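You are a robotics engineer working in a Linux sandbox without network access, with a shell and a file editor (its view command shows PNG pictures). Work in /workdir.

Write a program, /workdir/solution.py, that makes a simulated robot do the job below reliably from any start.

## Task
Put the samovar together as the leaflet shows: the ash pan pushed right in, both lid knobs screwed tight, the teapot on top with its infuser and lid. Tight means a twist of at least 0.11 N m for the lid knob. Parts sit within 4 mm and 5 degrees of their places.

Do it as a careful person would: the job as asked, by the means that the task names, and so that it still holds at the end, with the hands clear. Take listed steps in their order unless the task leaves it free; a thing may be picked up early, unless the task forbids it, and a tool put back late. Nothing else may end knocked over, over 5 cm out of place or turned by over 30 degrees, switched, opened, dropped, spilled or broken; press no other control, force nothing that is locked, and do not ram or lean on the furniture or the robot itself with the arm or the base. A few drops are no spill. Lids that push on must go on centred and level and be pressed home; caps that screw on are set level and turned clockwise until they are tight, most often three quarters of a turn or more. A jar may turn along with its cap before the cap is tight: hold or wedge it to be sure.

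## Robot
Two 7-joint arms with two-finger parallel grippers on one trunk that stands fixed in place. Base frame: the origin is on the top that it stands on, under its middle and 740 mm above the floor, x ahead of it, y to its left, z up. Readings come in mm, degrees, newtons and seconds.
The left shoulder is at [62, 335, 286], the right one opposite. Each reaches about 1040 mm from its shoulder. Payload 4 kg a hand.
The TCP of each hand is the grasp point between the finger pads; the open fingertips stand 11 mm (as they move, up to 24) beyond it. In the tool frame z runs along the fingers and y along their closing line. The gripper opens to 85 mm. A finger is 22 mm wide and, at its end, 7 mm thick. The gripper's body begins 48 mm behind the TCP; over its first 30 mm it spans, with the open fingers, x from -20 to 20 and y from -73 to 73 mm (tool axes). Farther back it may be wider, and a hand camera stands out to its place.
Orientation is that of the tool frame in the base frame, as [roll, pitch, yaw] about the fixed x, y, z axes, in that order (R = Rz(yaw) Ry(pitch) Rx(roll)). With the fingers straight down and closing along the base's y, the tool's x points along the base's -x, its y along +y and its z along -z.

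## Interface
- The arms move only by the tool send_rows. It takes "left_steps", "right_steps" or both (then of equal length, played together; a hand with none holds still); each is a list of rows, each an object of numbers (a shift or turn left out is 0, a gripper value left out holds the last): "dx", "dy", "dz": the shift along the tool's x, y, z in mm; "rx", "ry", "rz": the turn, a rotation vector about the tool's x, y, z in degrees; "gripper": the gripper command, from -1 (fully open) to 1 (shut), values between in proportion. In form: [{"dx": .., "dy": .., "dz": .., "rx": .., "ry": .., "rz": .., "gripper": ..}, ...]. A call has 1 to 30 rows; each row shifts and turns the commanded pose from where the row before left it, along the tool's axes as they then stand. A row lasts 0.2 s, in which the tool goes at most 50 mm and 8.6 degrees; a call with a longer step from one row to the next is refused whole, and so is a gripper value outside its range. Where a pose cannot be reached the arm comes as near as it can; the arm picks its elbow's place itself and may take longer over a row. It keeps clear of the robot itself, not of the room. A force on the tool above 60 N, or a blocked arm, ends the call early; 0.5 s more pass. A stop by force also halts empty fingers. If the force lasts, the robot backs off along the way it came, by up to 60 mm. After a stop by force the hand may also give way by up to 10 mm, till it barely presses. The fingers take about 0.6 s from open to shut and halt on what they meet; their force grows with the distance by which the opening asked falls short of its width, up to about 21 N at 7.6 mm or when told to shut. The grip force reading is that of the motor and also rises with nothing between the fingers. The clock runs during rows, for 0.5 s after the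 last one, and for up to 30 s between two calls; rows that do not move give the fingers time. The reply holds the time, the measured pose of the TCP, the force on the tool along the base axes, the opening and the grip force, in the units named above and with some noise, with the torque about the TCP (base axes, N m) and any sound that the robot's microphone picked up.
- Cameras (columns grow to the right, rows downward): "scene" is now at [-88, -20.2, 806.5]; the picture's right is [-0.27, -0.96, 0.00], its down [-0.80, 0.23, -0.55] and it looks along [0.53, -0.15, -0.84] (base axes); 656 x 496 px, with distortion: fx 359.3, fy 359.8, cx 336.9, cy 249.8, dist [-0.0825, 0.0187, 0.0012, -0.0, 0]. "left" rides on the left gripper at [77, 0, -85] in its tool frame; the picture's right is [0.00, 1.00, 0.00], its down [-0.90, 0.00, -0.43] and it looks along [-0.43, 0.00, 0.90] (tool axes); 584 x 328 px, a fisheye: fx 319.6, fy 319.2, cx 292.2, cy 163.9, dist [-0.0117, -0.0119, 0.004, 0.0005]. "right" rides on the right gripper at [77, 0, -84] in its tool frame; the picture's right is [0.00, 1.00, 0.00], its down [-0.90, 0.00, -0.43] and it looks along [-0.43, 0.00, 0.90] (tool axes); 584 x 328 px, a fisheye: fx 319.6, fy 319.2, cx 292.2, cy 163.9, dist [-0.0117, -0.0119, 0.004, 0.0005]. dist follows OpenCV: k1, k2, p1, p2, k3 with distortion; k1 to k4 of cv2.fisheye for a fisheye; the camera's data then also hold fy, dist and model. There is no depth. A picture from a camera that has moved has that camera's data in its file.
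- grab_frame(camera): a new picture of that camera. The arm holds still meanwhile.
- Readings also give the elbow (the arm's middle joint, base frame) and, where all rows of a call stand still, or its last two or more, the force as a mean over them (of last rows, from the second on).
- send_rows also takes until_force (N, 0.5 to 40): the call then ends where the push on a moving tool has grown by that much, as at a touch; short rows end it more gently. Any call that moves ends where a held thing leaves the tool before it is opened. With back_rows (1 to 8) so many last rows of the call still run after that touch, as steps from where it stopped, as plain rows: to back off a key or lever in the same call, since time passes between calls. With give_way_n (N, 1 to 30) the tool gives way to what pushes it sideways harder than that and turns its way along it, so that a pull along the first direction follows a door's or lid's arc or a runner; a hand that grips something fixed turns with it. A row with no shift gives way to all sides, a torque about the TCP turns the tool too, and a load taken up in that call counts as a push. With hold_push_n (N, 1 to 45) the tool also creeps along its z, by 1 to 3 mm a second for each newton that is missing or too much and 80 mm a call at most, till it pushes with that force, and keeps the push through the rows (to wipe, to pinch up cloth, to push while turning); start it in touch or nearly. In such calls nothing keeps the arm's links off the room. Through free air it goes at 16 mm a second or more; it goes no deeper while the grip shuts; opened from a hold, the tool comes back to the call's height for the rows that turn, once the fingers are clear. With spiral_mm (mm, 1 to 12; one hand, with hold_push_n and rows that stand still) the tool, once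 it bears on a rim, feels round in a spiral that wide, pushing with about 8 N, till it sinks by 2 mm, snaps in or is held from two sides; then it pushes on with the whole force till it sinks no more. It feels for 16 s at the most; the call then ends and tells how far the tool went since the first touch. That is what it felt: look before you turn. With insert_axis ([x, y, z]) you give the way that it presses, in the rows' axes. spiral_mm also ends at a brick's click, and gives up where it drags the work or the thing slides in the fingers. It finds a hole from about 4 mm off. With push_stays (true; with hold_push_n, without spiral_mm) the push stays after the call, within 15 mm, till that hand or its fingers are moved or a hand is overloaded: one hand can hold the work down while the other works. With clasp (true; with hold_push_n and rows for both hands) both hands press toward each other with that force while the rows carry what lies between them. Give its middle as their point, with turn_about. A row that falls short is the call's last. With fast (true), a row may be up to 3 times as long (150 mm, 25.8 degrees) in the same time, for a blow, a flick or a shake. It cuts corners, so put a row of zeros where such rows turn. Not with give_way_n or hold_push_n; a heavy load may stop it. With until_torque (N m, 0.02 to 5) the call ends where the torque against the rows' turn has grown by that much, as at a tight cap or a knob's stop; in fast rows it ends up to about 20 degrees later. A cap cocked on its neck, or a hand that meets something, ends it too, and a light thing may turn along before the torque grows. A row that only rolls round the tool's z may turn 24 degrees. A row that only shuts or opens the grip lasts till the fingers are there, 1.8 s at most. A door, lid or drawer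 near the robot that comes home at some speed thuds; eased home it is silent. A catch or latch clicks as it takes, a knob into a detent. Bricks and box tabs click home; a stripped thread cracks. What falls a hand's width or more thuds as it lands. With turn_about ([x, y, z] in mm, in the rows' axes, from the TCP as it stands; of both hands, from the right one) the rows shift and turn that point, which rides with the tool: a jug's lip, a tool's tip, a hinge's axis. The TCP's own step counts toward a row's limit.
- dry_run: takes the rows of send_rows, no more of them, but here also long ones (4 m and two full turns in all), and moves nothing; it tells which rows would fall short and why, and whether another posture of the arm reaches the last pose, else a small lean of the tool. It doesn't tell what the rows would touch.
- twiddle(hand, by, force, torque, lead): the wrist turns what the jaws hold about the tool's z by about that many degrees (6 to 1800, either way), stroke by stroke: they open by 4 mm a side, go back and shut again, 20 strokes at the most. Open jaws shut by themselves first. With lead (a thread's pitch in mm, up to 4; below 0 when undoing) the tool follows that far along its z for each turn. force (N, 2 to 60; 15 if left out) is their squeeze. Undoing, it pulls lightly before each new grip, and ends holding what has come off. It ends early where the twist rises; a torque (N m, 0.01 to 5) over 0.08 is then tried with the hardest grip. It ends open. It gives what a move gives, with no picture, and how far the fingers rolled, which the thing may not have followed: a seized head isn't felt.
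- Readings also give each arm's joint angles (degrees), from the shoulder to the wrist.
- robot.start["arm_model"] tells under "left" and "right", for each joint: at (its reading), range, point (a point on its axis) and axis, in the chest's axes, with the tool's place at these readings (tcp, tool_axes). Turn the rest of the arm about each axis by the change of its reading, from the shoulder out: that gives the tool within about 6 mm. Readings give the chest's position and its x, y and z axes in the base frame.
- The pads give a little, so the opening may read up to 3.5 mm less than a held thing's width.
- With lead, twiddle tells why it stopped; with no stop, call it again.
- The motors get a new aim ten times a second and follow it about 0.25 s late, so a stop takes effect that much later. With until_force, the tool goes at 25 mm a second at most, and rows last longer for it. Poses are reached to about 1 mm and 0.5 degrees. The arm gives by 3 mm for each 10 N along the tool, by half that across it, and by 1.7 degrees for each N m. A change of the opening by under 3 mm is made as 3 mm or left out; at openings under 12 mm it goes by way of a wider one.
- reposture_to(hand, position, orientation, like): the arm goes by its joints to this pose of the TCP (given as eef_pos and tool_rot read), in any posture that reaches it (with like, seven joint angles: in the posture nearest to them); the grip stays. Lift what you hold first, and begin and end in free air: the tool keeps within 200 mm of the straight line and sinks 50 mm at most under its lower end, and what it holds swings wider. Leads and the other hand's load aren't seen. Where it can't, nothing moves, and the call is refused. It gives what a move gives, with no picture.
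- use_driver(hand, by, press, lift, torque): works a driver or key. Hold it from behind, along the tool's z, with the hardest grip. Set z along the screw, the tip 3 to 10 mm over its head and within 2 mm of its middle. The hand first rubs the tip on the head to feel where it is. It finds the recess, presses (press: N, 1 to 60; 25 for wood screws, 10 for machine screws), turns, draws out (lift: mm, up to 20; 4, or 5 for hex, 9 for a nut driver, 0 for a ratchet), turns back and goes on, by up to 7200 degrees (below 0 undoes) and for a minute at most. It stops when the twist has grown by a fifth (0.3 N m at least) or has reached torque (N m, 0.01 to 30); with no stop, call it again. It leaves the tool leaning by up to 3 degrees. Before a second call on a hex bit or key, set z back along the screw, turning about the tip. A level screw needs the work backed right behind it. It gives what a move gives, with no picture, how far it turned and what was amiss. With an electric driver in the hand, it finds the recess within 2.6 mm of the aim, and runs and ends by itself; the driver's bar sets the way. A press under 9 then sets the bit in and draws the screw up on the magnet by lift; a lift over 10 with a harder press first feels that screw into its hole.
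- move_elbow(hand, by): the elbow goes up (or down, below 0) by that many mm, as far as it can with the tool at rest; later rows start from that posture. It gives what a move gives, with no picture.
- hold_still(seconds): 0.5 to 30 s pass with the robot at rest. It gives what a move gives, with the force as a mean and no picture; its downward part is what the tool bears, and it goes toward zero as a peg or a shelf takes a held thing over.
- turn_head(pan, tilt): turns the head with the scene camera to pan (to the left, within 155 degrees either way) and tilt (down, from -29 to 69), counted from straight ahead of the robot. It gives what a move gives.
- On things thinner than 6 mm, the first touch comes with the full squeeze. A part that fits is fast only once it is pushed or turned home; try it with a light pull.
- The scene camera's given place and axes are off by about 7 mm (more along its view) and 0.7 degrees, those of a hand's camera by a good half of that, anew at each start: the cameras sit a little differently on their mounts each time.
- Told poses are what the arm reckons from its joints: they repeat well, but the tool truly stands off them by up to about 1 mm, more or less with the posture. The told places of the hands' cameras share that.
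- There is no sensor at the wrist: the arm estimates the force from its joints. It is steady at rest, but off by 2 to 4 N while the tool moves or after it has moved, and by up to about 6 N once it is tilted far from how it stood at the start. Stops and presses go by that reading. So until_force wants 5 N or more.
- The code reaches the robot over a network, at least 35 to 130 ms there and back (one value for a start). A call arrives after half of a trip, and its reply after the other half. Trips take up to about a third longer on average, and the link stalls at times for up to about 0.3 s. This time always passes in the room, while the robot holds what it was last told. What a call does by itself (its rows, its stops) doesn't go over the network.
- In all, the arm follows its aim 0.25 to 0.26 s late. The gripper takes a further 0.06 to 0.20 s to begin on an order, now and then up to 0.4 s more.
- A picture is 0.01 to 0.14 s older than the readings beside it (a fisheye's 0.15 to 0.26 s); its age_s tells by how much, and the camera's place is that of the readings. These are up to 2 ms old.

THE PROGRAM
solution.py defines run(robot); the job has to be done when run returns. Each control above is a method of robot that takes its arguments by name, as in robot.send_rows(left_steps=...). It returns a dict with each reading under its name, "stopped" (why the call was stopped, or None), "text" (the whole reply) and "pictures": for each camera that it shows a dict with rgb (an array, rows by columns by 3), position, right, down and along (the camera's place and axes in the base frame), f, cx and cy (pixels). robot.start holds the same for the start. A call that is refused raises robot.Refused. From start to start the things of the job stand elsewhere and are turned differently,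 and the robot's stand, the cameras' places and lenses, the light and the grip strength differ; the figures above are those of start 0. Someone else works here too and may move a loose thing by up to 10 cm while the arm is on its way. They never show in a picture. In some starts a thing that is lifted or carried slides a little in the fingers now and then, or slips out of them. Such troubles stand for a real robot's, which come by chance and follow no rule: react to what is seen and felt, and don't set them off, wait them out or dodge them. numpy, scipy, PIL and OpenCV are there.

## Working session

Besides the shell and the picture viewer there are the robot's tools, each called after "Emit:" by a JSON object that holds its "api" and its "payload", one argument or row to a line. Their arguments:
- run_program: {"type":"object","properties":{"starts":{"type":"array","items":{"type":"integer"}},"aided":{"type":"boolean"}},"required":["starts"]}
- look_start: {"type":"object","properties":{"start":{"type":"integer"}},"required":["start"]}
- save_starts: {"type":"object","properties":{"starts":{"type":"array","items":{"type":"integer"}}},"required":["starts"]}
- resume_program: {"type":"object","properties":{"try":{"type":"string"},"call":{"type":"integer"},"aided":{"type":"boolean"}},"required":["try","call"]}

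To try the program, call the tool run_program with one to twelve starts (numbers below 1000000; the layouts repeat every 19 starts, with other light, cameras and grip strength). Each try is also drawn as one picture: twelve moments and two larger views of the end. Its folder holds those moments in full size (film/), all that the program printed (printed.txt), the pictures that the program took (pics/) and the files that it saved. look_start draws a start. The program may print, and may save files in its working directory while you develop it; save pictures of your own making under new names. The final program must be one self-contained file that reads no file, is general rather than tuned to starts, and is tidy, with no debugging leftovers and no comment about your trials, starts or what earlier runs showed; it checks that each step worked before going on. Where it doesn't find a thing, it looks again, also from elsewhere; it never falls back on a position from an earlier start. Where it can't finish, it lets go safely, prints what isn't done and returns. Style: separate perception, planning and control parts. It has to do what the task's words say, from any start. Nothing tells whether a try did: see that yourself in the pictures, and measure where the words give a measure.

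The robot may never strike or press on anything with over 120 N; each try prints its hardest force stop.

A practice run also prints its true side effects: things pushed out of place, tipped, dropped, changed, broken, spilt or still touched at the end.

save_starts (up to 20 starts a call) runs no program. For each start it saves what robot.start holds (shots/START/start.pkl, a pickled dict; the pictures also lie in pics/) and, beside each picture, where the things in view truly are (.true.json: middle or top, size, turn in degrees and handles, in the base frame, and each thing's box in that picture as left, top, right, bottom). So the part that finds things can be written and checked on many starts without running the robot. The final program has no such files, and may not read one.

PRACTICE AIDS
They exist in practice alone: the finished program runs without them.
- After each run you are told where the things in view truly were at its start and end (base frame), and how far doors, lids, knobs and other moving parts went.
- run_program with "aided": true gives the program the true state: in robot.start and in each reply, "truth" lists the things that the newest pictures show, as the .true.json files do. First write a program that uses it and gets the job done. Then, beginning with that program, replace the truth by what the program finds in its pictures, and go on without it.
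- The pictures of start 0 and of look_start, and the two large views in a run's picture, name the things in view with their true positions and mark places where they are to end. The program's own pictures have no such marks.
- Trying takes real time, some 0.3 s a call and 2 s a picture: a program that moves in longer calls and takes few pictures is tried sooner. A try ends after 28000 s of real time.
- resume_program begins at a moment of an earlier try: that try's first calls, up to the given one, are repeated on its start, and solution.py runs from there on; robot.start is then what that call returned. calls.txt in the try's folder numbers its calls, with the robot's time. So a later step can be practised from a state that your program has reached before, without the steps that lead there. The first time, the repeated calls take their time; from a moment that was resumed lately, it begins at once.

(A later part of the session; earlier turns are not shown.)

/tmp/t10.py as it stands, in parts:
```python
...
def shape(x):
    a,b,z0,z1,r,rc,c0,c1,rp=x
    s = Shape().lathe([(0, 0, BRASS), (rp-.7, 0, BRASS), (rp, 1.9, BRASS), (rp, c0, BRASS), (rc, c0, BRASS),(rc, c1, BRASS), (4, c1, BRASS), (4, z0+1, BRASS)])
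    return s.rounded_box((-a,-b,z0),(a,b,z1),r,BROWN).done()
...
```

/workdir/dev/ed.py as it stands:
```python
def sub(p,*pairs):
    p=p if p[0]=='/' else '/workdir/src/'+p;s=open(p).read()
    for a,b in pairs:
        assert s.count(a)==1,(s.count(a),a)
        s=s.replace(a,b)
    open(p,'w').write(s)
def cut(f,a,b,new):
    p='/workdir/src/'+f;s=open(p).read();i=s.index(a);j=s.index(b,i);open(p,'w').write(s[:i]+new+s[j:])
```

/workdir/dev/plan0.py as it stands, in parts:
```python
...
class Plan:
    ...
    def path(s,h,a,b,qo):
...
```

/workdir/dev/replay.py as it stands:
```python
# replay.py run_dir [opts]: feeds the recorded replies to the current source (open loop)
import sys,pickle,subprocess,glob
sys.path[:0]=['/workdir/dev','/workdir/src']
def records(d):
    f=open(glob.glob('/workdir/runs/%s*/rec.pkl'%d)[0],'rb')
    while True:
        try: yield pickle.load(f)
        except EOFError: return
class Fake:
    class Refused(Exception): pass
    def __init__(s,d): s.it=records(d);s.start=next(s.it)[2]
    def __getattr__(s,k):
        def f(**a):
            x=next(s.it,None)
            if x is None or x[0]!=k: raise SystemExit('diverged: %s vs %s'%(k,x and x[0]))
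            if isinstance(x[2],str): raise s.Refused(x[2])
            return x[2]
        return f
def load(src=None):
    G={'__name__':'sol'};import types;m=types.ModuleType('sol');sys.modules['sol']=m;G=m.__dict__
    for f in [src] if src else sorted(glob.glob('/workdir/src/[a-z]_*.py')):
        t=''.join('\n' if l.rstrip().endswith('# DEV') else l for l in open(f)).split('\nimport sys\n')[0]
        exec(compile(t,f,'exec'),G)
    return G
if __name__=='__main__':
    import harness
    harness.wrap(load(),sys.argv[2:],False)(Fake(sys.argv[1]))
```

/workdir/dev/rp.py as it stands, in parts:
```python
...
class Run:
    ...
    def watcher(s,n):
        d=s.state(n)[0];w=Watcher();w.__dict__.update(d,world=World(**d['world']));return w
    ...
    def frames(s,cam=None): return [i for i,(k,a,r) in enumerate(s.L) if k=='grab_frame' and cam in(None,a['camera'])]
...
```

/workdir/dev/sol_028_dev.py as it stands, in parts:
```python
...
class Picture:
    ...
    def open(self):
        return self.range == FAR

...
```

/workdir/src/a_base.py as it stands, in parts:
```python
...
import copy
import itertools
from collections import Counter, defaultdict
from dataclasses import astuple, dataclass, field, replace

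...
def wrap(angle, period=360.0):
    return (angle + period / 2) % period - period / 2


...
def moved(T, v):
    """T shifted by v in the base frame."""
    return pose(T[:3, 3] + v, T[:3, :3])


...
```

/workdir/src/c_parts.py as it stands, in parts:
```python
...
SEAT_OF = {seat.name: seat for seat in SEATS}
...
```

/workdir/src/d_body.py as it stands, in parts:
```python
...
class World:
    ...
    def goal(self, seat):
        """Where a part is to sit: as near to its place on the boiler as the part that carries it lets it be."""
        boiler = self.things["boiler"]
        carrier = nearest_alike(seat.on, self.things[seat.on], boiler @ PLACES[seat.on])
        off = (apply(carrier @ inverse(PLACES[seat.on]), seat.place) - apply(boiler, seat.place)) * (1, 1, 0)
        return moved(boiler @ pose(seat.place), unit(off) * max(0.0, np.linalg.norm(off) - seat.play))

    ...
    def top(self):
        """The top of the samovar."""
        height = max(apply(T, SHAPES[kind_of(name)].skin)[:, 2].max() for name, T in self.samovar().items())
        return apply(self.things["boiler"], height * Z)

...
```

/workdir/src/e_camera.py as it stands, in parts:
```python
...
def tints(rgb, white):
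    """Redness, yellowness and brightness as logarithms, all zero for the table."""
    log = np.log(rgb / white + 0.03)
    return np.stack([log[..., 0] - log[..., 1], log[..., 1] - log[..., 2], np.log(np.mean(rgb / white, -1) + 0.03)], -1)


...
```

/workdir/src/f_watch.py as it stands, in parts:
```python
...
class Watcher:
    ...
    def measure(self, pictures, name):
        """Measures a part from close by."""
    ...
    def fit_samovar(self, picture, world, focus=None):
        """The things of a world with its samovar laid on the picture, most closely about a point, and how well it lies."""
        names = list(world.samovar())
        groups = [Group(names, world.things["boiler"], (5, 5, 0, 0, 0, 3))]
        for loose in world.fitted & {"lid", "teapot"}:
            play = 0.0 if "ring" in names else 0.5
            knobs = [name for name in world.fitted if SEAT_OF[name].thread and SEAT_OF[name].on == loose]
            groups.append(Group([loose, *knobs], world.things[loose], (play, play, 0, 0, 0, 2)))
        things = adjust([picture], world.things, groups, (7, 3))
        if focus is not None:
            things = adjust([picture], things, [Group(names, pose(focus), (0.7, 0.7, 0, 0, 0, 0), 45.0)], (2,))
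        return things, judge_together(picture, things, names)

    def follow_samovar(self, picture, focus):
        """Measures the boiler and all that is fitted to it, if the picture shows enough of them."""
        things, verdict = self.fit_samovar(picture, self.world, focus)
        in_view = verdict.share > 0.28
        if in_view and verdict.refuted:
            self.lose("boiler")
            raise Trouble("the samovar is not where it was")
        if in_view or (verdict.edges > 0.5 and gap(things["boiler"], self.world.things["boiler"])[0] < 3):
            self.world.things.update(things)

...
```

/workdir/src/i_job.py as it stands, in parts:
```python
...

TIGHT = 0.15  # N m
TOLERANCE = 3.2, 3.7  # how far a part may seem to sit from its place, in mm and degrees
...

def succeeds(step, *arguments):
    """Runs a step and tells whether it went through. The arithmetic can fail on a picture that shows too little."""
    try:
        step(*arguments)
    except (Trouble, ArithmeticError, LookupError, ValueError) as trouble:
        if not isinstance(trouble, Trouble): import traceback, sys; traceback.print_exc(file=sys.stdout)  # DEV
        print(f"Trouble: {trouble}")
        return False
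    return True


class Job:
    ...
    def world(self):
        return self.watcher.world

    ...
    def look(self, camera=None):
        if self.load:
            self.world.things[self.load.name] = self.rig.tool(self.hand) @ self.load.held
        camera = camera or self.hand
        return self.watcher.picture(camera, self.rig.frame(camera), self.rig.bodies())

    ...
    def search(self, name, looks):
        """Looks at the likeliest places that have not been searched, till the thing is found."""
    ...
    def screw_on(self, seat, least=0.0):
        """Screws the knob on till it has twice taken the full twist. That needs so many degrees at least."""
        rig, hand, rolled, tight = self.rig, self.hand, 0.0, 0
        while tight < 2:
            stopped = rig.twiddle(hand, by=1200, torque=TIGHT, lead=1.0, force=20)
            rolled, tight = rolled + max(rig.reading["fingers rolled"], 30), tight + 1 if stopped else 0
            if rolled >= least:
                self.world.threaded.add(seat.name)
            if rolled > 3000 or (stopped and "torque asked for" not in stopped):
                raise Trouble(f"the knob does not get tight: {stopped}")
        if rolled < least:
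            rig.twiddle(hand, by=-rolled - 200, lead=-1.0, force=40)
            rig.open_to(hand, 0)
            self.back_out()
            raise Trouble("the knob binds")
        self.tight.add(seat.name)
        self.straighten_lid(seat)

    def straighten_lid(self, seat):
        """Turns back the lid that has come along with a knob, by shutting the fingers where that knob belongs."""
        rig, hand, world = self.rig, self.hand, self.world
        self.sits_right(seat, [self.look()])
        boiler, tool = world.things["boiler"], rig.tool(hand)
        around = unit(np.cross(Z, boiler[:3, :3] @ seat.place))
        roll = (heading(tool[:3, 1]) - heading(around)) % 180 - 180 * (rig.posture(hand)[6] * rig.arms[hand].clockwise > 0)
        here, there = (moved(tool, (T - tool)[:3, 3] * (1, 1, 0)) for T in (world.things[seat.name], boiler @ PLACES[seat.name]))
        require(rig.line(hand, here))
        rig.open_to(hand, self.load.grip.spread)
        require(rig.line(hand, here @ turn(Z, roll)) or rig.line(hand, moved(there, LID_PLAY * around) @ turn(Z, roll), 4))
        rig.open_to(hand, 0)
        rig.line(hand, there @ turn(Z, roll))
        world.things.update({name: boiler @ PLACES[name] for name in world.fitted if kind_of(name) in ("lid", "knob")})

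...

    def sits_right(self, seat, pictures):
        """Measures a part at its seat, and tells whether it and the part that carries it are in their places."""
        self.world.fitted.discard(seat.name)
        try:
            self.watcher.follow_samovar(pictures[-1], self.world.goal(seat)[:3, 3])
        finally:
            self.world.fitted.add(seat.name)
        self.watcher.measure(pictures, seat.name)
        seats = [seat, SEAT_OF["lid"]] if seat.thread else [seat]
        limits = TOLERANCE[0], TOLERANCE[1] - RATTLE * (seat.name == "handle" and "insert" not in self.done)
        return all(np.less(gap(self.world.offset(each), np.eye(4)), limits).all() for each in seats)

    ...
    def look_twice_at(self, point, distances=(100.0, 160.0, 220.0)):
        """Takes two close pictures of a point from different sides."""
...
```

View /tmp/m.png

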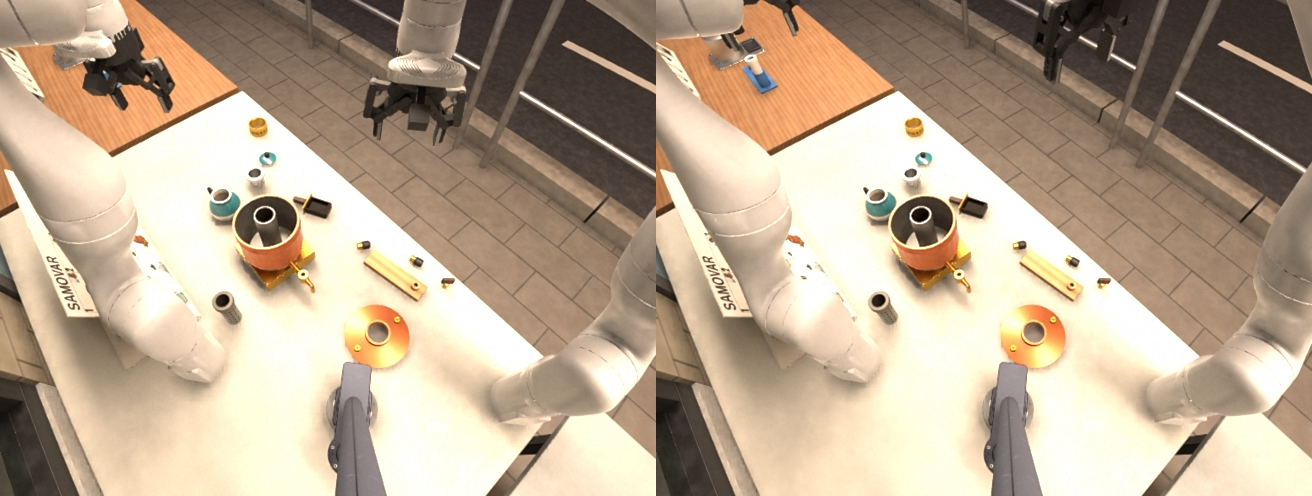

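```bash
cd /workdir; ls shots | tr '\n' ' '; du -sh shots runs; df -h . | tail -1; cat > /tmp/a.py <<'E'
from rp import *
R=Run('036_start242')
for n in (1,2,3,24,46,57):
    k,a,r=R.L[n]
    if k!='grab_frame': continue
    rgb=cv2.blur(r['pictures'][a['camera']]['rgb'].astype(np.float32)/255,(3,3))
    print(n,a,(rgb>.98).mean((0,1)))
    if n==1:
        m=np.zeros(rgb.shape[:2],np.uint8);cv2.fillPoly(m,[np.array([(100,400),(230,390),(260,310),(340,230),(300,180),(330,260),(330,380),(300,490),(130,490)]),np.array([(420,310),(490,330),(480,420),(420,470),(400,400)])],1)
        P=rgb[m>0]
        for lo in np.arange(.45,1,.04):
            s=(P[:,2]>=lo)&(P[:,2]<lo+.04)
            if s.sum()>20: print('%.2f'%lo,s.sum(),np.median(P[s],0),np.median(tints(P[s],np.ones(3)),0))
print(R.frames()[:30])
E
dev/py /tmp/a.py; sed -n '/^class Picture/,/def balance/p' src/e_camera.py | head -40
```

```text
0 1 10 11 12 13 14 15 16 17 18 2 3 4 5 6 7 8 9 58M	shots
12G	runs
/dev/vda        252G   14G   68G  17% /
1 {'camera': 'scene'} [0.33 0.22 0.05]
0.45 77 [0.67 0.58 0.47] [ 0.14  0.18 -0.5 ]
0.49 78 [0.71 0.62 0.51] [ 0.13  0.17 -0.44]
0.53 360 [0.76 0.67 0.56] [ 0.12  0.17 -0.37]
0.57 829 [0.81 0.71 0.59] [ 0.12  0.17 -0.31]
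0.61 1710 [0.85 0.75 0.63] [ 0.12  0.17 -0.25]
0.65 2135 [0.91 0.8  0.67] [ 0.12  0.17 -0.2 ]
0.69 2377 [0.96 0.85 0.71] [ 0.12  0.17 -0.14]
0.73 3959 [1.   0.9  0.76] [ 0.1   0.16 -0.09]
0.77 4163 [1.   0.93 0.79] [ 0.07  0.16 -0.07]
0.81 3736 [1.   0.97 0.83] [ 0.03  0.15 -0.04]
0.85 6637 [1.   1.   0.87] [ 0.    0.13 -0.01]
0.89 6768 [1.  1.  0.9] [ 0.   0.1 -0. ]
0.93 4938 [1.   1.   0.95] [0.   0.05 0.01]
0.97 1355 [1.   1.   0.98] [0.   0.02 0.02]
2 {'camera': 'left'} [0. 0. 0.]
3 {'camera': 'right'} [0. 0. 0.]
24 {'camera': 'scene'} [0.33 0.23 0.05]
[1, 2, 3, 8, 9, 10, 15, 16, 17, 22, 23, 24, 25, 26, 27, 32, 33, 34, 39, 40, 41, 45, 47, 49, 51, 56, 58, 60, 62, 65]
class Picture:
    """One picture with its camera. Pixels are (column, row)."""

    def __init__(self, camera, data, mount=np.eye(4)):
        axes = Rotation.from_matrix(np.column_stack([data["right"], data["down"], data["along"]])).as_matrix()
        self.camera, self.told = camera, pose(data["position"], axes)
        self.T = self.told @ mount
        self.focal, self.middle = np.array([data["f"], data.get("fy", data["f"])]), np.array([data["cx"], data["cy"]])
        self.fisheye, self.dist = data.get("model") == "fisheye", np.array(data.get("dist", np.zeros(5)), float)
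        self.rgb = np.asarray(data["rgb"], np.float32) / 255
        self.range = np.zeros(self.rgb.shape[:2], np.float32)  # how far each pixel sees before the robot is in the way
        self.range[3:-3, 3:-3] = FAR
        self.white = self.tints = self.light = None
        self.tool = self.opening = None  # of the hand that carries the camera

    @property
    def eye(self):
        return self.T[:3, 3]

    @property
    def open(self):
        return self.range == FAR

    def distort(self, xy):
        k, r2 = self.dist, np.sum(xy ** 2, -1, keepdims=True)
        if self.fisheye:
            return xy * (1 + r2 * (k[0] + r2 * (k[1] + r2 * (k[2] + r2 * k[3]))))
        r2, cross = np.minimum(r2, 2.5), 2 * xy[..., :1] * xy[..., 1:]
        return xy * (1 + r2 * (k[0] + r2 * (k[1] + r2 * k[4]))) + k[2:4] * cross + k[3:1:-1] * (r2 + 2 * xy ** 2)

    def project(self, points):
        p = (points - self.eye) @ self.T[:3, :3]
        if self.fisheye:
            xy = unit(p[..., :2]) * np.minimum(np.arctan2(np.hypot(p[..., :1], p[..., 1:2]), p[..., 2:]), 1.6)
        else:
            xy = np.clip(p[..., :2] / np.maximum(p[..., 2:], 1.0), -5, 5)
        return self.distort(xy) * self.focal + self.middle

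    def rays(self, pixels):
        xy = seen = (pixels - self.middle) / self.focal
```

Emit:
{"api": "resume_program", "payload": {
  "try": "036_start246",
  "call": 252,
  "aided": true
}}

```text
start 246: the program ran to its end; ended at 799 s after 101 calls; force stops 0; side effects: none; picture: runs/039_start246/film.png
truly, at the start (base frame, mm): samovar boiler middle [257.0, 139.0, 90.0], turned 13.0 degrees; ash pan middle [562.0, 116.0, 14.0], turned 115.0 degrees; tap handle middle [353.0, -30.0, 24.0], turned -120.0 degrees; charcoal insert middle [453.0, -158.0, 51.0], turned 151.0 degrees; boiler lid middle [121.0, -74.0, 16.0], turned 138.0 degrees; teapot ring middle [820.0, 297.0, 16.0], turned 99.0 degrees; enamel teapot middle [522.0, 410.0, 36.0], turned -150.0 degrees; tea infuser middle [603.0, 337.0, 26.0], turned 147.0 degrees; teapot lid middle [671.0, 166.0, 16.0], turned -134.0 degrees; lid knob middle [385.0, -246.0, 11.0], turned 33.0 degrees; lid knob middle [398.0, -112.0, 33.0], turned 37.0 degrees; small parts block middle [351.0, -147.0, 15.0], turned 37.0 degrees; samovar leaflet middle [293.0, 543.0, 133.0], turned 44.0 degrees
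truly, at the end (base frame, mm): samovar boiler middle [274.0, 146.0, 90.0], turned 29.0 degrees; ash pan middle [341.0, 113.0, 29.0], turned 28.0 degrees; tap handle middle [207.0, 109.0, 90.0], turned -151.0 degrees; charcoal insert middle [311.0, 166.0, 141.0], turned 176.0 degrees; boiler lid middle [311.0, 167.0, 170.0], turned -156.0 degrees; teapot ring middle [820.0, 297.0, 16.0], turned 99.0 degrees; enamel teapot middle [522.0, 410.0, 36.0], turned -150.0 degrees; tea infuser middle [603.0, 337.0, 26.0], turned 147.0 degrees; teapot lid middle [671.0, 166.0, 16.0], turned -134.0 degrees; lid knob middle [260.0, 144.0, 192.0], turned -105.0 degrees; lid knob middle [361.0, 189.0, 192.0], turned -39.0 degrees; samovar leaflet middle [293.0, 543.0, 133.0], turned 44.0 degrees
26 the samovar is not where it was
101 Not done: ring, teapot, infuser, potlid
101 END real 1107 s
```

```bash
cd /workdir; W=210 dev/log 039_start246 18 101 | grep -v "send\|review\|LOOK\|repo"
```

```text
[19 t458] in fingers knob 1 [-0. 0.32 0.21 -0. 0. -0.] 0.89/0.80/0.75 op 21.6 <knob 1 [-0.6 -0.1 0.2] yaw - tilt 0.2/0>
[19 t458] samovar moved [0.12 -0.01 0.12] 0.85/0.84/0.95 <boiler [0.7 0.1 -0.] yaw -0.1 tilt 0.0/0> <lid est-true [-0.5 0.3 0.] yaw 0.6 tilt 0.0/0>
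[21 t462] inserted knob 1 short 3.6
[22 t525] twiddle [244.5 130.9 213.4] [22. 3. -26. 123. 2. 54. 148.] {'stopped': None, 'time_s': 525.0, 'fingers rolled': 1020.0, 'strokes': 6}
[23 t547] twiddle [244. 131.4 213.1] [29. 3. -18. 123. 0. 54. -36.] {'stopped': 'the twist at the wrist rose to the torque asked for', 'time_s': 547.2, 'fingers rolled': 42.0, 'strokes': 2}
[24 t558] twiddle [243.4 132.1 213.] [29. 3. -18. 123. 1. 55. -26.] {'stopped': 'the twist at the wrist rose to the torque asked for', 'time_s': 558.1, 'fingers rolled': 2.0, 'strokes': 2}
[25 t568] twiddle [246.8 161.5 214.5] [22. 0. -19. 125. -0. 55. 110.] {'stopped': None, 'time_s': 567.6, 'fingers rolled': 130.0, 'strokes': 2}
[26 t568] Trouble: the samovar is not where it was
[35 t580] sight samovar scene True 0.92/0.78/0.92 <boiler [-0.1 -0.1 -0.] yaw 0.1 tilt 0.0/0>
[38 t589] sight samovar left True 0.95/0.70/0.89 <boiler [0.1 -0.3 -0.] yaw 0.3 tilt 0.0/0>
[38 t589] STATE knob 1
[42 t602] samovar moved [0.27 0.2 -0.37] 0.75/0.68/0.86 <boiler [0.1 0.2 -0.] yaw -0.1 tilt 0.0/0> <lid est-true [-0.3 -0.6 0.] yaw 27.3 tilt 0.0/0>
[42 t602] inspect knob 1 None off [-0.14 0.08 0. 0. -0. -0.] 1.00/0.65/0.82 1.00/0.62/0.77 <knob 1 [-0.4 -0.5 -0.6] yaw - tilt 0.0/0>
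[48 t607] inspect knob 1 None off [-0.08 0.05 -0. -0. -0. -0.] 1.00/0.60/0.81 1.00/0.67/0.78 <knob 1 [-0.3 -0.3 -0.6] yaw - tilt 0.0/0>
[52 t612] samovar moved [0.28 -0.22 -0.01] 0.66/0.70/0.90 <boiler [0.4 0.2 -0.] yaw -0.1 tilt 0.0/0> <lid est-true [0. -0.6 0.] yaw -0.9 tilt 0.0/0>
[52 t612] inspect knob 1 None off [-0.35 0.21 -0. -0. -0. 0.] 0.88/0.65/0.70 <knob 1 [-0.3 -0.4 -0.6] yaw - tilt 0.0/0>
[63 t628] samovar moved [-0.58 0.02 0.1] 0.69/0.86/0.89 <boiler [-0. -0.2 -0.] yaw -0.0 tilt 0.0/0> <lid est-true [-0.8 -0.8 0.] yaw -0.6 tilt 0.0/0>
[63 t628] inspect knob 1 None off [0.08 -0. -0. -0. -0. -0.] 1.00/0.80/0.65 1.00/0.76/0.59 <knob 1 [0.1 -0.2 -0.6] yaw - tilt 0.0/0>
[63 t628] STATE knob 2
[64 t628] TAKE knob 2 left seat lean 0 w 21.4 cost 9 [53. 42. -0. 77. 0. 60. 112.] [25. 6. 0. 111. -0. 63. 111.]
[70 t636] measure knob 2 [399.2 -112. 31.1] 1.00/0.90/0.84 1.00/0.85/0.87 <knob 2 [1.2 -0. -1.9] yaw - tilt 1.1/0>
[78 t645] in fingers knob 2 [0. -0.22 0.9 -0. 0. 0.] 0.91/0.64/0.83 op 22.0 <knob 2 [1.1 0.7 -1.1] yaw - tilt 0.2/1>
[78 t645] samovar moved [0.15 -0.65 0.1] 0.73/0.84/0.95 <boiler [0.4 -0.7 -0.] yaw 0.1 tilt 0.0/0> <lid est-true [-0.4 -1.1 0.] yaw -0.2 tilt 0.0/0>
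[82 t662] in fingers knob 2 [0. 0.13 0.29 0. 0. -0.] 0.90/0.66/0.88 op 22.0 <knob 2 [0.9 -1.5 -1.2] yaw - tilt 0.3/1>
[82 t662] samovar moved [0.57 0.59 -0.17] 0.80/0.88/0.95 <boiler [0.6 0.2 -0.] yaw -0.1 tilt 0.0/0> <lid est-true [-0.2 -0.7 0.] yaw -0.3 tilt 0.0/0>
[84 t666] inserted knob 2 short 2.2
[85 t729] twiddle [353.4 191.1 213.3] [-6. 13. -37. 114. 9. 57. 150.] {'stopped': None, 'time_s': 729.4, 'fingers rolled': 1030.0, 'strokes': 6}
[86 t743] twiddle [353.2 190.6 212.9] [-19. 16. -54. 114. 16. 58. 130.] {'stopped': 'the twist at the wrist rose to the torque asked for', 'time_s': 743.2, 'fingers rolled': 38.0, 'strokes': 2}
[87 t755] twiddle [353.3 189.9 212.6] [-21. 17. -57. 114. 17. 57. 139.] {'stopped': 'the twist at the wrist rose to the torque asked for', 'time_s': 755.1, 'fingers rolled': 2.0, 'strokes': 2}
[88 t784] twiddle [342.8 181.1 214.9] [-23. 19. -64. 114. 20. 60. 127.] {'stopped': 'it turns too hard, or the strokes slip, at about 0.13 N m', 'time_s': 783.9, 'fingers rolled': 85.0, 'strokes': 3}
[89 t784] samovar moved [1.47 -0.02 -6.94] 0.74/0.84/0.95 <boiler [-7.3 4.5 -0.] yaw -7.0 tilt 0.0/0> <lid est-true [-0.6 0.1 0.] yaw 0.6 tilt 0.0/0>
[89 t784] inspect knob 2 None off [0.81 -0.07 0. -0. 0. 0.] 1.00/0.84/0.62 <knob 2 [-0.2 0.2 -0.6] yaw - tilt 0.0/0>
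[100 t794] samovar moved [4.7 -2.56 0.39] 0.74/0.87/0.97 <boiler [-1.9 3.6 -0.] yaw -6.6 tilt 0.0/0> <lid est-true [-1. -0.8 0.] yaw -0.9 tilt 0.0/0>
[100 t794] inspect knob 2 None off [0.41 0.01 0. 0. -0. 0.] 1.00/0.84/0.59 1.00/0.82/0.57 <knob 2 [-0.3 -0.4 -0.6] yaw - tilt 0.0/0>
[101 t799] Not done: ring, teapot, infuser, potlid
[101 t799] END real 1107 s
```

Emit:
{"api": "save_starts", "payload": {
  "starts": [242,1001,1002,1003,1004,1005,1006,1007,1008,1009,1010,1011,1012,1013,1014,1015,1016,1017,1018,1019]
}}

```text
shots/242: start.pkl, pics/000_scene.true.json, pics/000_right.true.json, pics/000_left.true.json
shots/1001: start.pkl, pics/000_scene.true.json, pics/000_right.true.json, pics/000_left.true.json
shots/1002: start.pkl, pics/000_scene.true.json, pics/000_right.true.json, pics/000_left.true.json
shots/1003: start.pkl, pics/000_scene.true.json, pics/000_right.true.json, pics/000_left.true.json
shots/1004: start.pkl, pics/000_scene.true.json, pics/000_right.true.json, pics/000_left.true.json
shots/1005: start.pkl, pics/000_scene.true.json, pics/000_right.true.json, pics/000_left.true.json
shots/1006: start.pkl, pics/000_scene.true.json, pics/000_right.true.json, pics/000_left.true.json
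shots/1007: start.pkl, pics/000_scene.true.json, pics/000_right.true.json, pics/000_left.true.json
shots/1008: start.pkl, pics/000_scene.true.json, pics/000_right.true.json, pics/000_left.true.json
shots/1009: start.pkl, pics/000_scene.true.json, pics/000_right.true.json, pics/000_left.true.json
shots/1010: start.pkl, pics/000_scene.true.json, pics/000_right.true.json, pics/000_left.true.json
shots/1011: start.pkl, pics/000_scene.true.json, pics/000_right.true.json, pics/000_left.true.json
shots/1012: start.pkl, pics/000_scene.true.json, pics/000_right.true.json, pics/000_left.true.json
shots/1013: start.pkl, pics/000_scene.true.json, pics/000_right.true.json, pics/000_left.true.json
shots/1014: start.pkl, pics/000_scene.true.json, pics/000_right.true.json, pics/000_left.true.json
shots/1015: start.pkl, pics/000_scene.true.json, pics/000_right.true.json, pics/000_left.true.json
shots/1016: start.pkl, pics/000_scene.true.json, pics/000_right.true.json, pics/000_left.true.json
shots/1017: start.pkl, pics/000_scene.true.json, pics/000_right.true.json, pics/000_left.true.json
shots/1018: start.pkl, pics/000_scene.true.json, pics/000_right.true.json, pics/000_left.true.json
shots/1019: start.pkl, pics/000_scene.true.json, pics/000_right.true.json, pics/000_left.true.json
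```

```bash
cd /workdir; cat > dev/final.py <<'E'
# final true errors of aided runs: final.py 036
from rp import *
import os
for d in sorted(glob.glob('/workdir/runs/%s*'%sys.argv[1])):
    if not os.path.exists(d+'/rec.pkl'): continue
    R=Run(os.path.basename(d));last={}
    for k,a,r in R.L:
        if not isinstance(r,str):
            for t in r.get('truth',[]): last[TN.get(t['name'])]=t
    if 'boiler' not in last: continue
    b=last['boiler'];y=b['yaw'];ax=np.array(b['centre'][:2])+43*np.array([np.cos(np.radians(y)),np.sin(np.radians(y))])
    tr=open(d+'/trace.txt').read();be=[float(x) for x in re.findall(r'samovar moved.*?<boiler est-true \[.*?\] yaw (\S+)',tr)]
    print(os.path.basename(d),'yaw',*['%s %+.0f'%(n,wrap(last[n]['yaw']-y,180)) for n in('handle','lid','teapot') if n in last],'off',*['%s %.1f'%(n,np.linalg.norm(ax-last[n]['centre'][:2])) for n in('lid','ring','teapot','potlid') if n in last],'boiler yaw err max %.1f last %.1f'%(max(map(abs,be or [0])),(be or [0])[-1]))
E
dev/py dev/final.py '03[46]'
```

```text
034_start219 yaw handle +0 lid +0 teapot +0 off lid 1.8 ring 0.8 teapot 0.8 potlid 0.5 boiler yaw err max 2.9 last 0.1
034_start220 yaw handle -2 lid -1 teapot -1 off lid 1.8 ring 1.0 teapot 1.0 potlid 0.2 boiler yaw err max 2.0 last -0.2
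034_start221 yaw handle -1 lid -1 teapot -1 off lid 1.8 ring 0.4 teapot 0.4 potlid 0.9 boiler yaw err max 0.8 last -0.3
034_start222 yaw handle -1 lid +1 teapot +0 off lid 0.7 ring 1.1 teapot 0.7 potlid 1.2 boiler yaw err max 1.8 last -0.3
034_start223 yaw handle +0 lid +1 teapot +0 off lid 0.5 ring 1.0 teapot 0.9 potlid 1.5 boiler yaw err max 1.0 last 0.2
034_start224 yaw handle -80 lid +84 teapot +47 off lid 299.5 ring 224.2 teapot 419.2 potlid 501.8 boiler yaw err max 0.6 last 0.6
034_start225 yaw handle +2 lid +3 teapot -77 off lid 0.6 ring 481.5 teapot 454.3 potlid 623.8 boiler yaw err max 0.4 last -0.2
034_start226 yaw handle +0 lid +0 teapot +0 off lid 2.4 ring 1.7 teapot 1.2 potlid 2.2 boiler yaw err max 1.9 last 0.3
034_start227 yaw handle -1 lid -2 teapot -1 off lid 1.8 ring 1.8 teapot 1.8 potlid 4.1 boiler yaw err max 1.2 last 0.2
034_start228 yaw handle +0 lid +0 teapot +0 off lid 1.6 ring 2.3 teapot 2.3 potlid 2.5 boiler yaw err max 1.1 last -0.3
034_start229 yaw handle -2 lid +0 teapot +0 off lid 2.0 ring 1.0 teapot 0.8 potlid 1.3 boiler yaw err max 1.7 last 0.5
034_start230 yaw handle +1 lid -1 teapot +0 off lid 1.1 ring 1.3 teapot 0.3 potlid 2.2 boiler yaw err max 1.0 last 0.2
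036_start224 yaw handle +0 lid -1 teapot +0 off lid 1.7 ring 0.5 teapot 1.5 potlid 1.5 boiler yaw err max 1.4 last -0.1
036_start225 yaw handle +0 lid -19 teapot -89 off lid 860.3 ring 413.2 teapot 395.3 potlid 554.8 boiler yaw err max 0.9 last 0.2
036_start237 yaw handle -1 lid +1 teapot +0 off lid 1.8 ring 1.6 teapot 1.6 potlid 1.6 boiler yaw err max 1.3 last -0.2
036_start238 yaw handle -1 lid +1 teapot +0 off lid 1.2 ring 1.1 teapot 0.8 potlid 0.8 boiler yaw err max 0.7 last -0.4
036_start239 yaw handle +0 lid -2 teapot +0 off lid 2.5 ring 1.7 teapot 1.7 potlid 0.6 boiler yaw err max 1.6 last 1.2
036_start240 yaw handle -2 lid +1 teapot +0 off lid 1.8 ring 1.9 teapot 2.7 potlid 2.3 boiler yaw err max 0.6 last -0.6
036_start241 yaw handle +3 lid +0 teapot +0 off lid 0.9 ring 1.4 teapot 0.2 potlid 1.6 boiler yaw err max 1.8 last -0.4
036_start242 yaw handle -44 lid +84 teapot +8 off lid 314.1 ring 472.1 teapot 203.8 potlid 338.7 boiler yaw err max 0.4 last 0.2
036_start243 yaw handle +2 lid +0 teapot +0 off lid 1.4 ring 0.9 teapot 0.6 potlid 0.6 boiler yaw err max 1.5 last 0.1
036_start244 yaw handle +0 lid +0 teapot +1 off lid 0.4 ring 2.1 teapot 2.1 potlid 2.1 boiler yaw err max 1.2 last 0.1
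036_start245 yaw handle +2 lid +1 teapot +0 off lid 0.0 ring 1.0 teapot 1.0 potlid 2.0 boiler yaw err max 2.5 last 0.8
036_start246 yaw handle +1 lid -22 teapot -23 off lid 403.0 ring 527.2 teapot 322.2 potlid 361.1 boiler yaw err max 0.6 last 0.5
```

```bash
cd /workdir; cat > /tmp/a.py <<'E'
from rp import *
R=Run('039_start246')
for n in range(86,101):
    k,ar,r=R.L[n]
    tr=[(t['name'][:8],t['centre'][:2],t['yaw']) for t in r.get('truth',[]) if t['name'] in('boiler lid','samovar boiler','lid knob')]
    print(n,k,r.get('left_eef_pos'),r.get('left_tool_rot',[0])[-1],r.get('left_opening'),r.get('left_contact_force'),tr)
E
dev/py /tmp/a.py
```

```text
86 twiddle [353.2, 190.6, 212.9] -172.6 32.3 [0.3, -0.1, -1.7] [('samovar ', [267.0, 145.0], 29.0), ('boiler l', [305.0, 165.0], -152.0), ('lid knob', [256.0, 140.0], -102.0), ('lid knob', [354.0, 191.0], -29.0)]
87 twiddle [353.3, 189.9, 212.6] 176.6 32.3 [0.8, 1.3, -0.7] [('samovar ', [267.0, 145.0], 29.0), ('boiler l', [304.0, 166.0], -154.0), ('lid knob', [255.0, 141.0], -103.0), ('lid knob', [353.0, 190.0], -37.0)]
88 twiddle [342.8, 181.1, 214.9] -177.6 52.4 [-0.4, 0.0, -0.9] [('samovar ', [274.0, 146.0], 29.0), ('boiler l', [312.0, 166.0], -163.0), ('lid knob', [260.0, 151.0], -112.0), ('lid knob', [365.0, 182.0], -46.0)]
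89 grab_frame None 0 None None [('samovar ', [274.0, 146.0], 29.0), ('boiler l', [312.0, 166.0], -163.0), ('lid knob', [260.0, 151.0], -112.0), ('lid knob', [365.0, 182.0], -46.0)]
90 send_rows [365.0, 182.2, 214.4] -177.6 52.4 [-0.5, 0.1, -0.1] [('samovar ', [274.0, 146.0], 29.0), ('boiler l', [312.0, 166.0], -163.0), ('lid knob', [260.0, 151.0], -112.0), ('lid knob', [365.0, 182.0], -46.0)]
91 send_rows [365.1, 182.5, 214.5] -177.5 35.6 [-0.1, -0.2, -0.1] [('samovar ', [274.0, 146.0], 29.0), ('boiler l', [312.0, 166.0], -163.0), ('lid knob', [260.0, 151.0], -112.0), ('lid knob', [365.0, 182.0], -46.0)]
92 send_rows [364.6, 181.6, 214.9] -158.0 35.6 [0.1, 0.7, -0.8] [('samovar ', [274.0, 146.0], 29.0), ('boiler l', [312.0, 166.0], -163.0), ('lid knob', [260.0, 151.0], -112.0), ('lid knob', [365.0, 182.0], -46.0)]
93 send_rows [356.0, 188.8, 215.2] -158.1 35.6 [2.3, -2.9, -0.6] [('samovar ', [274.0, 146.0], 29.0), ('boiler l', [311.0, 167.0], -162.0), ('lid knob', [259.0, 150.0], -111.0), ('lid knob', [364.0, 184.0], -45.0)]
94 send_rows [356.5, 188.2, 215.8] -157.8 21.6 [3.1, -2.8, -0.5] [('samovar ', [274.0, 146.0], 29.0), ('boiler l', [311.0, 168.0], -156.0), ('lid knob', [261.0, 145.0], -105.0), ('lid knob', [361.0, 190.0], -39.0)]
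95 send_rows [356.5, 187.7, 215.8] -158.0 21.6 [1.3, 0.6, -0.8] [('samovar ', [274.0, 146.0], 29.0), ('boiler l', [311.0, 167.0], -156.0), ('lid knob', [260.0, 145.0], -105.0), ('lid knob', [361.0, 190.0], -39.0)]
96 send_rows [356.8, 186.4, 215.6] -158.0 35.6 [1.2, 0.4, -1.3] [('samovar ', [274.0, 146.0], 29.0), ('boiler l', [311.0, 167.0], -156.0), ('lid knob', [260.0, 144.0], -105.0), ('lid knob', [361.0, 189.0], -39.0)]
97 send_rows [356.4, 186.8, 243.3] -158.0 35.6 [-0.3, -1.5, -2.2] [('samovar ', [274.0, 146.0], 29.0), ('boiler l', [311.0, 167.0], -156.0), ('lid knob', [260.0, 144.0], -105.0), ('lid knob', [361.0, 189.0], -39.0)]
98 grab_frame None 0 None None [('samovar ', [274.0, 146.0], 29.0), ('boiler l', [311.0, 167.0], -156.0), ('lid knob', [260.0, 144.0], -105.0), ('lid knob', [361.0, 189.0], -39.0)]
99 send_rows [357.3, 187.5, 291.1] -158.0 35.6 [0.6, 0.3, -1.6] [('samovar ', [274.0, 146.0], 29.0), ('boiler l', [311.0, 167.0], -156.0), ('lid knob', [260.0, 144.0], -105.0), ('lid knob', [361.0, 189.0], -39.0)]
100 grab_frame None 0 None None [('samovar ', [274.0, 146.0], 29.0), ('boiler l', [311.0, 167.0], -156.0), ('lid knob', [260.0, 144.0], -105.0), ('lid knob', [361.0, 189.0], -39.0)]
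```

```bash
cd /workdir; head -20 src/a_base.py; cat > /tmp/e.py <<'E'
from ed import *
cut('i_job.py','    def sits_right(self','        seats = [seat, SEAT_OF["lid"]]','''    def measure_seated(self, seat, pictures):
        """Measures the samovar, and then a part at its seat."""
        self.world.fitted.discard(seat.name)
        try:
            self.watcher.follow_samovar(pictures[-1], self.world.goal(seat)[:3, 3])
        finally:
            self.world.fitted.add(seat.name)
        self.watcher.measure(pictures, seat.name)

    def sits_right(self, seat, pictures):
        """Tells whether a part is in its place. With a knob, the lid counts too; how that is turned shows from higher up."""
        self.measure_seated(seat, pictures)
        for picture in self.look_twice_at(self.world.top(), (190.0, 150.0, 240.0)) if seat.thread else ():
            self.watcher.follow_samovar(picture)
''')
sub('i_job.py',('        self.sits_right(seat, [self.look()])\n','        self.measure_seated(seat, [self.look()])\n'),
('''            if rolled > 3000 or (stopped and "torque asked for" not in stopped):''','''            if rolled > 3000 or (stopped and twist_told(stopped) < TIGHT):'''),
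('torque=TIGHT,','torque=TWIST,'),
('TIGHT = 0.15  # N m','TWIST, TIGHT = 0.15, 0.12  # the twist that a knob is given, and the least that it has to take, in N m'),
('''def succeeds(step''','''def twist_told(stopped):
    """The twist that was reached, from the reason why the wrist stopped turning."""
    figure = re.search(r"about ([\\d.]+) N m", stopped)
    return TWIST if "torque asked for" in stopped else float(figure[1]) if figure else 0.0


def succeeds(step'''),
('till it has twice taken the full twist.','till it has twice been found tight.'))
sub('f_watch.py',('def follow_samovar(self, picture, focus):','def follow_samovar(self, picture, focus=None):'),('(play, play, 0, 0, 0, 2)','(play, play, 0, 0, 0, 4)'))
sub('a_base.py',('import itertools\n','import itertools\nimport re\n'))
E
dev/py /tmp/e.py; grep -ho "twiddle.*'stopped': '[^']*'" runs/*/trace.txt | sed "s/.*'stopped': //" | sort | uniq -c
```

```text
"""Assembles the samovar as its leaflet shows.

Lengths are in mm, angles in degrees and poses are 4 x 4 matrices in the base frame.
The file has five parts: geometry, models, perception, planning and control; the job comes last.
"""
import copy
import itertools
from collections import Counter, defaultdict
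from dataclasses import astuple, dataclass, field, replace

import cv2
import numpy as np
from numpy.linalg import inv as inverse
from scipy import ndimage
from scipy.sparse.csgraph import dijkstra
from scipy.spatial.distance import cdist
from scipy.spatial.transform import Rotation

# ======================================================================================
# Geometry
      1 'it turns too hard, or the strokes slip, at about 0.13 N m'
      4 'the grip shut on nothing'
    130 'the twist at the wrist rose to the torque asked for'
```

Emit:
{"api": "save_starts", "payload": {
  "starts": [1020,1021,1022,1023,1024,1025,1026,1027,1028,1029,1030,1031,1032,1033,1034,1035,1036,1037,1038,1039]
}}

```text
shots/1020: start.pkl, pics/000_scene.true.json, pics/000_right.true.json, pics/000_left.true.json
shots/1021: start.pkl, pics/000_scene.true.json, pics/000_right.true.json, pics/000_left.true.json
shots/1022: start.pkl, pics/000_scene.true.json, pics/000_right.true.json, pics/000_left.true.json
shots/1023: start.pkl, pics/000_scene.true.json, pics/000_right.true.json, pics/000_left.true.json
shots/1024: start.pkl, pics/000_scene.true.json, pics/000_right.true.json, pics/000_left.true.json
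shots/1025: start.pkl, pics/000_scene.true.json, pics/000_right.true.json, pics/000_left.true.json
shots/1026: start.pkl, pics/000_scene.true.json, pics/000_right.true.json, pics/000_left.true.json
shots/1027: start.pkl, pics/000_scene.true.json, pics/000_right.true.json, pics/000_left.true.json
shots/1028: start.pkl, pics/000_scene.true.json, pics/000_right.true.json, pics/000_left.true.json
shots/1029: start.pkl, pics/000_scene.true.json, pics/000_right.true.json, pics/000_left.true.json
shots/1030: start.pkl, pics/000_scene.true.json, pics/000_right.true.json, pics/000_left.true.json
shots/1031: start.pkl, pics/000_scene.true.json, pics/000_right.true.json, pics/000_left.true.json
shots/1032: start.pkl, pics/000_scene.true.json, pics/000_right.true.json, pics/000_left.true.json
shots/1033: start.pkl, pics/000_scene.true.json, pics/000_right.true.json, pics/000_left.true.json
shots/1034: start.pkl, pics/000_scene.true.json, pics/000_right.true.json, pics/000_left.true.json
shots/1035: start.pkl, pics/000_scene.true.json, pics/000_right.true.json, pics/000_left.true.json
shots/1036: start.pkl, pics/000_scene.true.json, pics/000_right.true.json, pics/000_left.true.json
shots/1037: start.pkl, pics/000_scene.true.json, pics/000_right.true.json, pics/000_left.true.json
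shots/1038: start.pkl, pics/000_scene.true.json, pics/000_right.true.json, pics/000_left.true.json
shots/1039: start.pkl, pics/000_scene.true.json, pics/000_right.true.json, pics/000_left.true.json
```

Emit:
{"api": "save_starts", "payload": {
  "starts": [1040,1041,1042,1043,1044,1045,1046,1047,1048,1049,1050,1051,1052,1053,1054,1055,1056,1057,1058,1059]
}}

```text
shots/1040: start.pkl, pics/000_scene.true.json, pics/000_right.true.json, pics/000_left.true.json
shots/1041: start.pkl, pics/000_scene.true.json, pics/000_right.true.json, pics/000_left.true.json
shots/1042: start.pkl, pics/000_scene.true.json, pics/000_right.true.json, pics/000_left.true.json
shots/1043: start.pkl, pics/000_scene.true.json, pics/000_right.true.json, pics/000_left.true.json
shots/1044: start.pkl, pics/000_scene.true.json, pics/000_right.true.json, pics/000_left.true.json
shots/1045: start.pkl, pics/000_scene.true.json, pics/000_right.true.json, pics/000_left.true.json
shots/1046: start.pkl, pics/000_scene.true.json, pics/000_right.true.json, pics/000_left.true.json
shots/1047: start.pkl, pics/000_scene.true.json, pics/000_right.true.json, pics/000_left.true.json
shots/1048: start.pkl, pics/000_scene.true.json, pics/000_right.true.json, pics/000_left.true.json
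shots/1049: start.pkl, pics/000_scene.true.json, pics/000_right.true.json, pics/000_left.true.json
shots/1050: start.pkl, pics/000_scene.true.json, pics/000_right.true.json, pics/000_left.true.json
shots/1051: start.pkl, pics/000_scene.true.json, pics/000_right.true.json, pics/000_left.true.json
shots/1052: start.pkl, pics/000_scene.true.json, pics/000_right.true.json, pics/000_left.true.json
shots/1053: start.pkl, pics/000_scene.true.json, pics/000_right.true.json, pics/000_left.true.json
shots/1054: start.pkl, pics/000_scene.true.json, pics/000_right.true.json, pics/000_left.true.json
shots/1055: start.pkl, pics/000_scene.true.json, pics/000_right.true.json, pics/000_left.true.json
shots/1056: start.pkl, pics/000_scene.true.json, pics/000_right.true.json, pics/000_left.true.json
shots/1057: start.pkl, pics/000_scene.true.json, pics/000_right.true.json, pics/000_left.true.json
shots/1058: start.pkl, pics/000_scene.true.json, pics/000_right.true.json, pics/000_left.true.json
shots/1059: start.pkl, pics/000_scene.true.json, pics/000_right.true.json, pics/000_left.true.json
```

Emit:
{"api": "save_starts", "payload": {
  "starts": [1060,1061,1062,1063,1064,1065,1066,1067,1068,1069,1070,1071,1072,1073,1074,1075,1076,1077,1078,1079]
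}}

```text
shots/1060: start.pkl, pics/000_scene.true.json, pics/000_right.true.json, pics/000_left.true.json
shots/1061: start.pkl, pics/000_scene.true.json, pics/000_right.true.json, pics/000_left.true.json
shots/1062: start.pkl, pics/000_scene.true.json, pics/000_right.true.json, pics/000_left.true.json
shots/1063: start.pkl, pics/000_scene.true.json, pics/000_right.true.json, pics/000_left.true.json
shots/1064: start.pkl, pics/000_scene.true.json, pics/000_right.true.json, pics/000_left.true.json
shots/1065: start.pkl, pics/000_scene.true.json, pics/000_right.true.json, pics/000_left.true.json
shots/1066: start.pkl, pics/000_scene.true.json, pics/000_right.true.json, pics/000_left.true.json
shots/1067: start.pkl, pics/000_scene.true.json, pics/000_right.true.json, pics/000_left.true.json
shots/1068: start.pkl, pics/000_scene.true.json, pics/000_right.true.json, pics/000_left.true.json
shots/1069: start.pkl, pics/000_scene.true.json, pics/000_right.true.json, pics/000_left.true.json
shots/1070: start.pkl, pics/000_scene.true.json, pics/000_right.true.json, pics/000_left.true.json
shots/1071: start.pkl, pics/000_scene.true.json, pics/000_right.true.json, pics/000_left.true.json
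shots/1072: start.pkl, pics/000_scene.true.json, pics/000_right.true.json, pics/000_left.true.json
shots/1073: start.pkl, pics/000_scene.true.json, pics/000_right.true.json, pics/000_left.true.json
shots/1074: start.pkl, pics/000_scene.true.json, pics/000_right.true.json, pics/000_left.true.json
shots/1075: start.pkl, pics/000_scene.true.json, pics/000_right.true.json, pics/000_left.true.json
shots/1076: start.pkl, pics/000_scene.true.json, pics/000_right.true.json, pics/000_left.true.json
shots/1077: start.pkl, pics/000_scene.true.json, pics/000_right.true.json, pics/000_left.true.json
shots/1078: start.pkl, pics/000_scene.true.json, pics/000_right.true.json, pics/000_left.true.json
shots/1079: start.pkl, pics/000_scene.true.json, pics/000_right.true.json, pics/000_left.true.json
```

Emit:
{"api": "save_starts", "payload": {
  "starts": [1080,1081,1082,1083,1084,1085,1086,1087,1088,1089,1090,1091,1092,1093,1094,1095,1096,1097,1098,1099]
}}

```text
shots/1080: start.pkl, pics/000_scene.true.json, pics/000_right.true.json, pics/000_left.true.json
shots/1081: start.pkl, pics/000_scene.true.json, pics/000_right.true.json, pics/000_left.true.json
shots/1082: start.pkl, pics/000_scene.true.json, pics/000_right.true.json, pics/000_left.true.json
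shots/1083: start.pkl, pics/000_scene.true.json, pics/000_right.true.json, pics/000_left.true.json
shots/1084: start.pkl, pics/000_scene.true.json, pics/000_right.true.json, pics/000_left.true.json
shots/1085: start.pkl, pics/000_scene.true.json, pics/000_right.true.json, pics/000_left.true.json
shots/1086: start.pkl, pics/000_scene.true.json, pics/000_right.true.json, pics/000_left.true.json
shots/1087: start.pkl, pics/000_scene.true.json, pics/000_right.true.json, pics/000_left.true.json
shots/1088: start.pkl, pics/000_scene.true.json, pics/000_right.true.json, pics/000_left.true.json
shots/1089: start.pkl, pics/000_scene.true.json, pics/000_right.true.json, pics/000_left.true.json
shots/1090: start.pkl, pics/000_scene.true.json, pics/000_right.true.json, pics/000_left.true.json
shots/1091: start.pkl, pics/000_scene.true.json, pics/000_right.true.json, pics/000_left.true.json
shots/1092: start.pkl, pics/000_scene.true.json, pics/000_right.true.json, pics/000_left.true.json
shots/1093: start.pkl, pics/000_scene.true.json, pics/000_right.true.json, pics/000_left.true.json
shots/1094: start.pkl, pics/000_scene.true.json, pics/000_right.true.json, pics/000_left.true.json
shots/1095: start.pkl, pics/000_scene.true.json, pics/000_right.true.json, pics/000_left.true.json
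shots/1096: start.pkl, pics/000_scene.true.json, pics/000_right.true.json, pics/000_left.true.json
shots/1097: start.pkl, pics/000_scene.true.json, pics/000_right.true.json, pics/000_left.true.json
shots/1098: start.pkl, pics/000_scene.true.json, pics/000_right.true.json, pics/000_left.true.json
shots/1099: start.pkl, pics/000_scene.true.json, pics/000_right.true.json, pics/000_left.true.json
```

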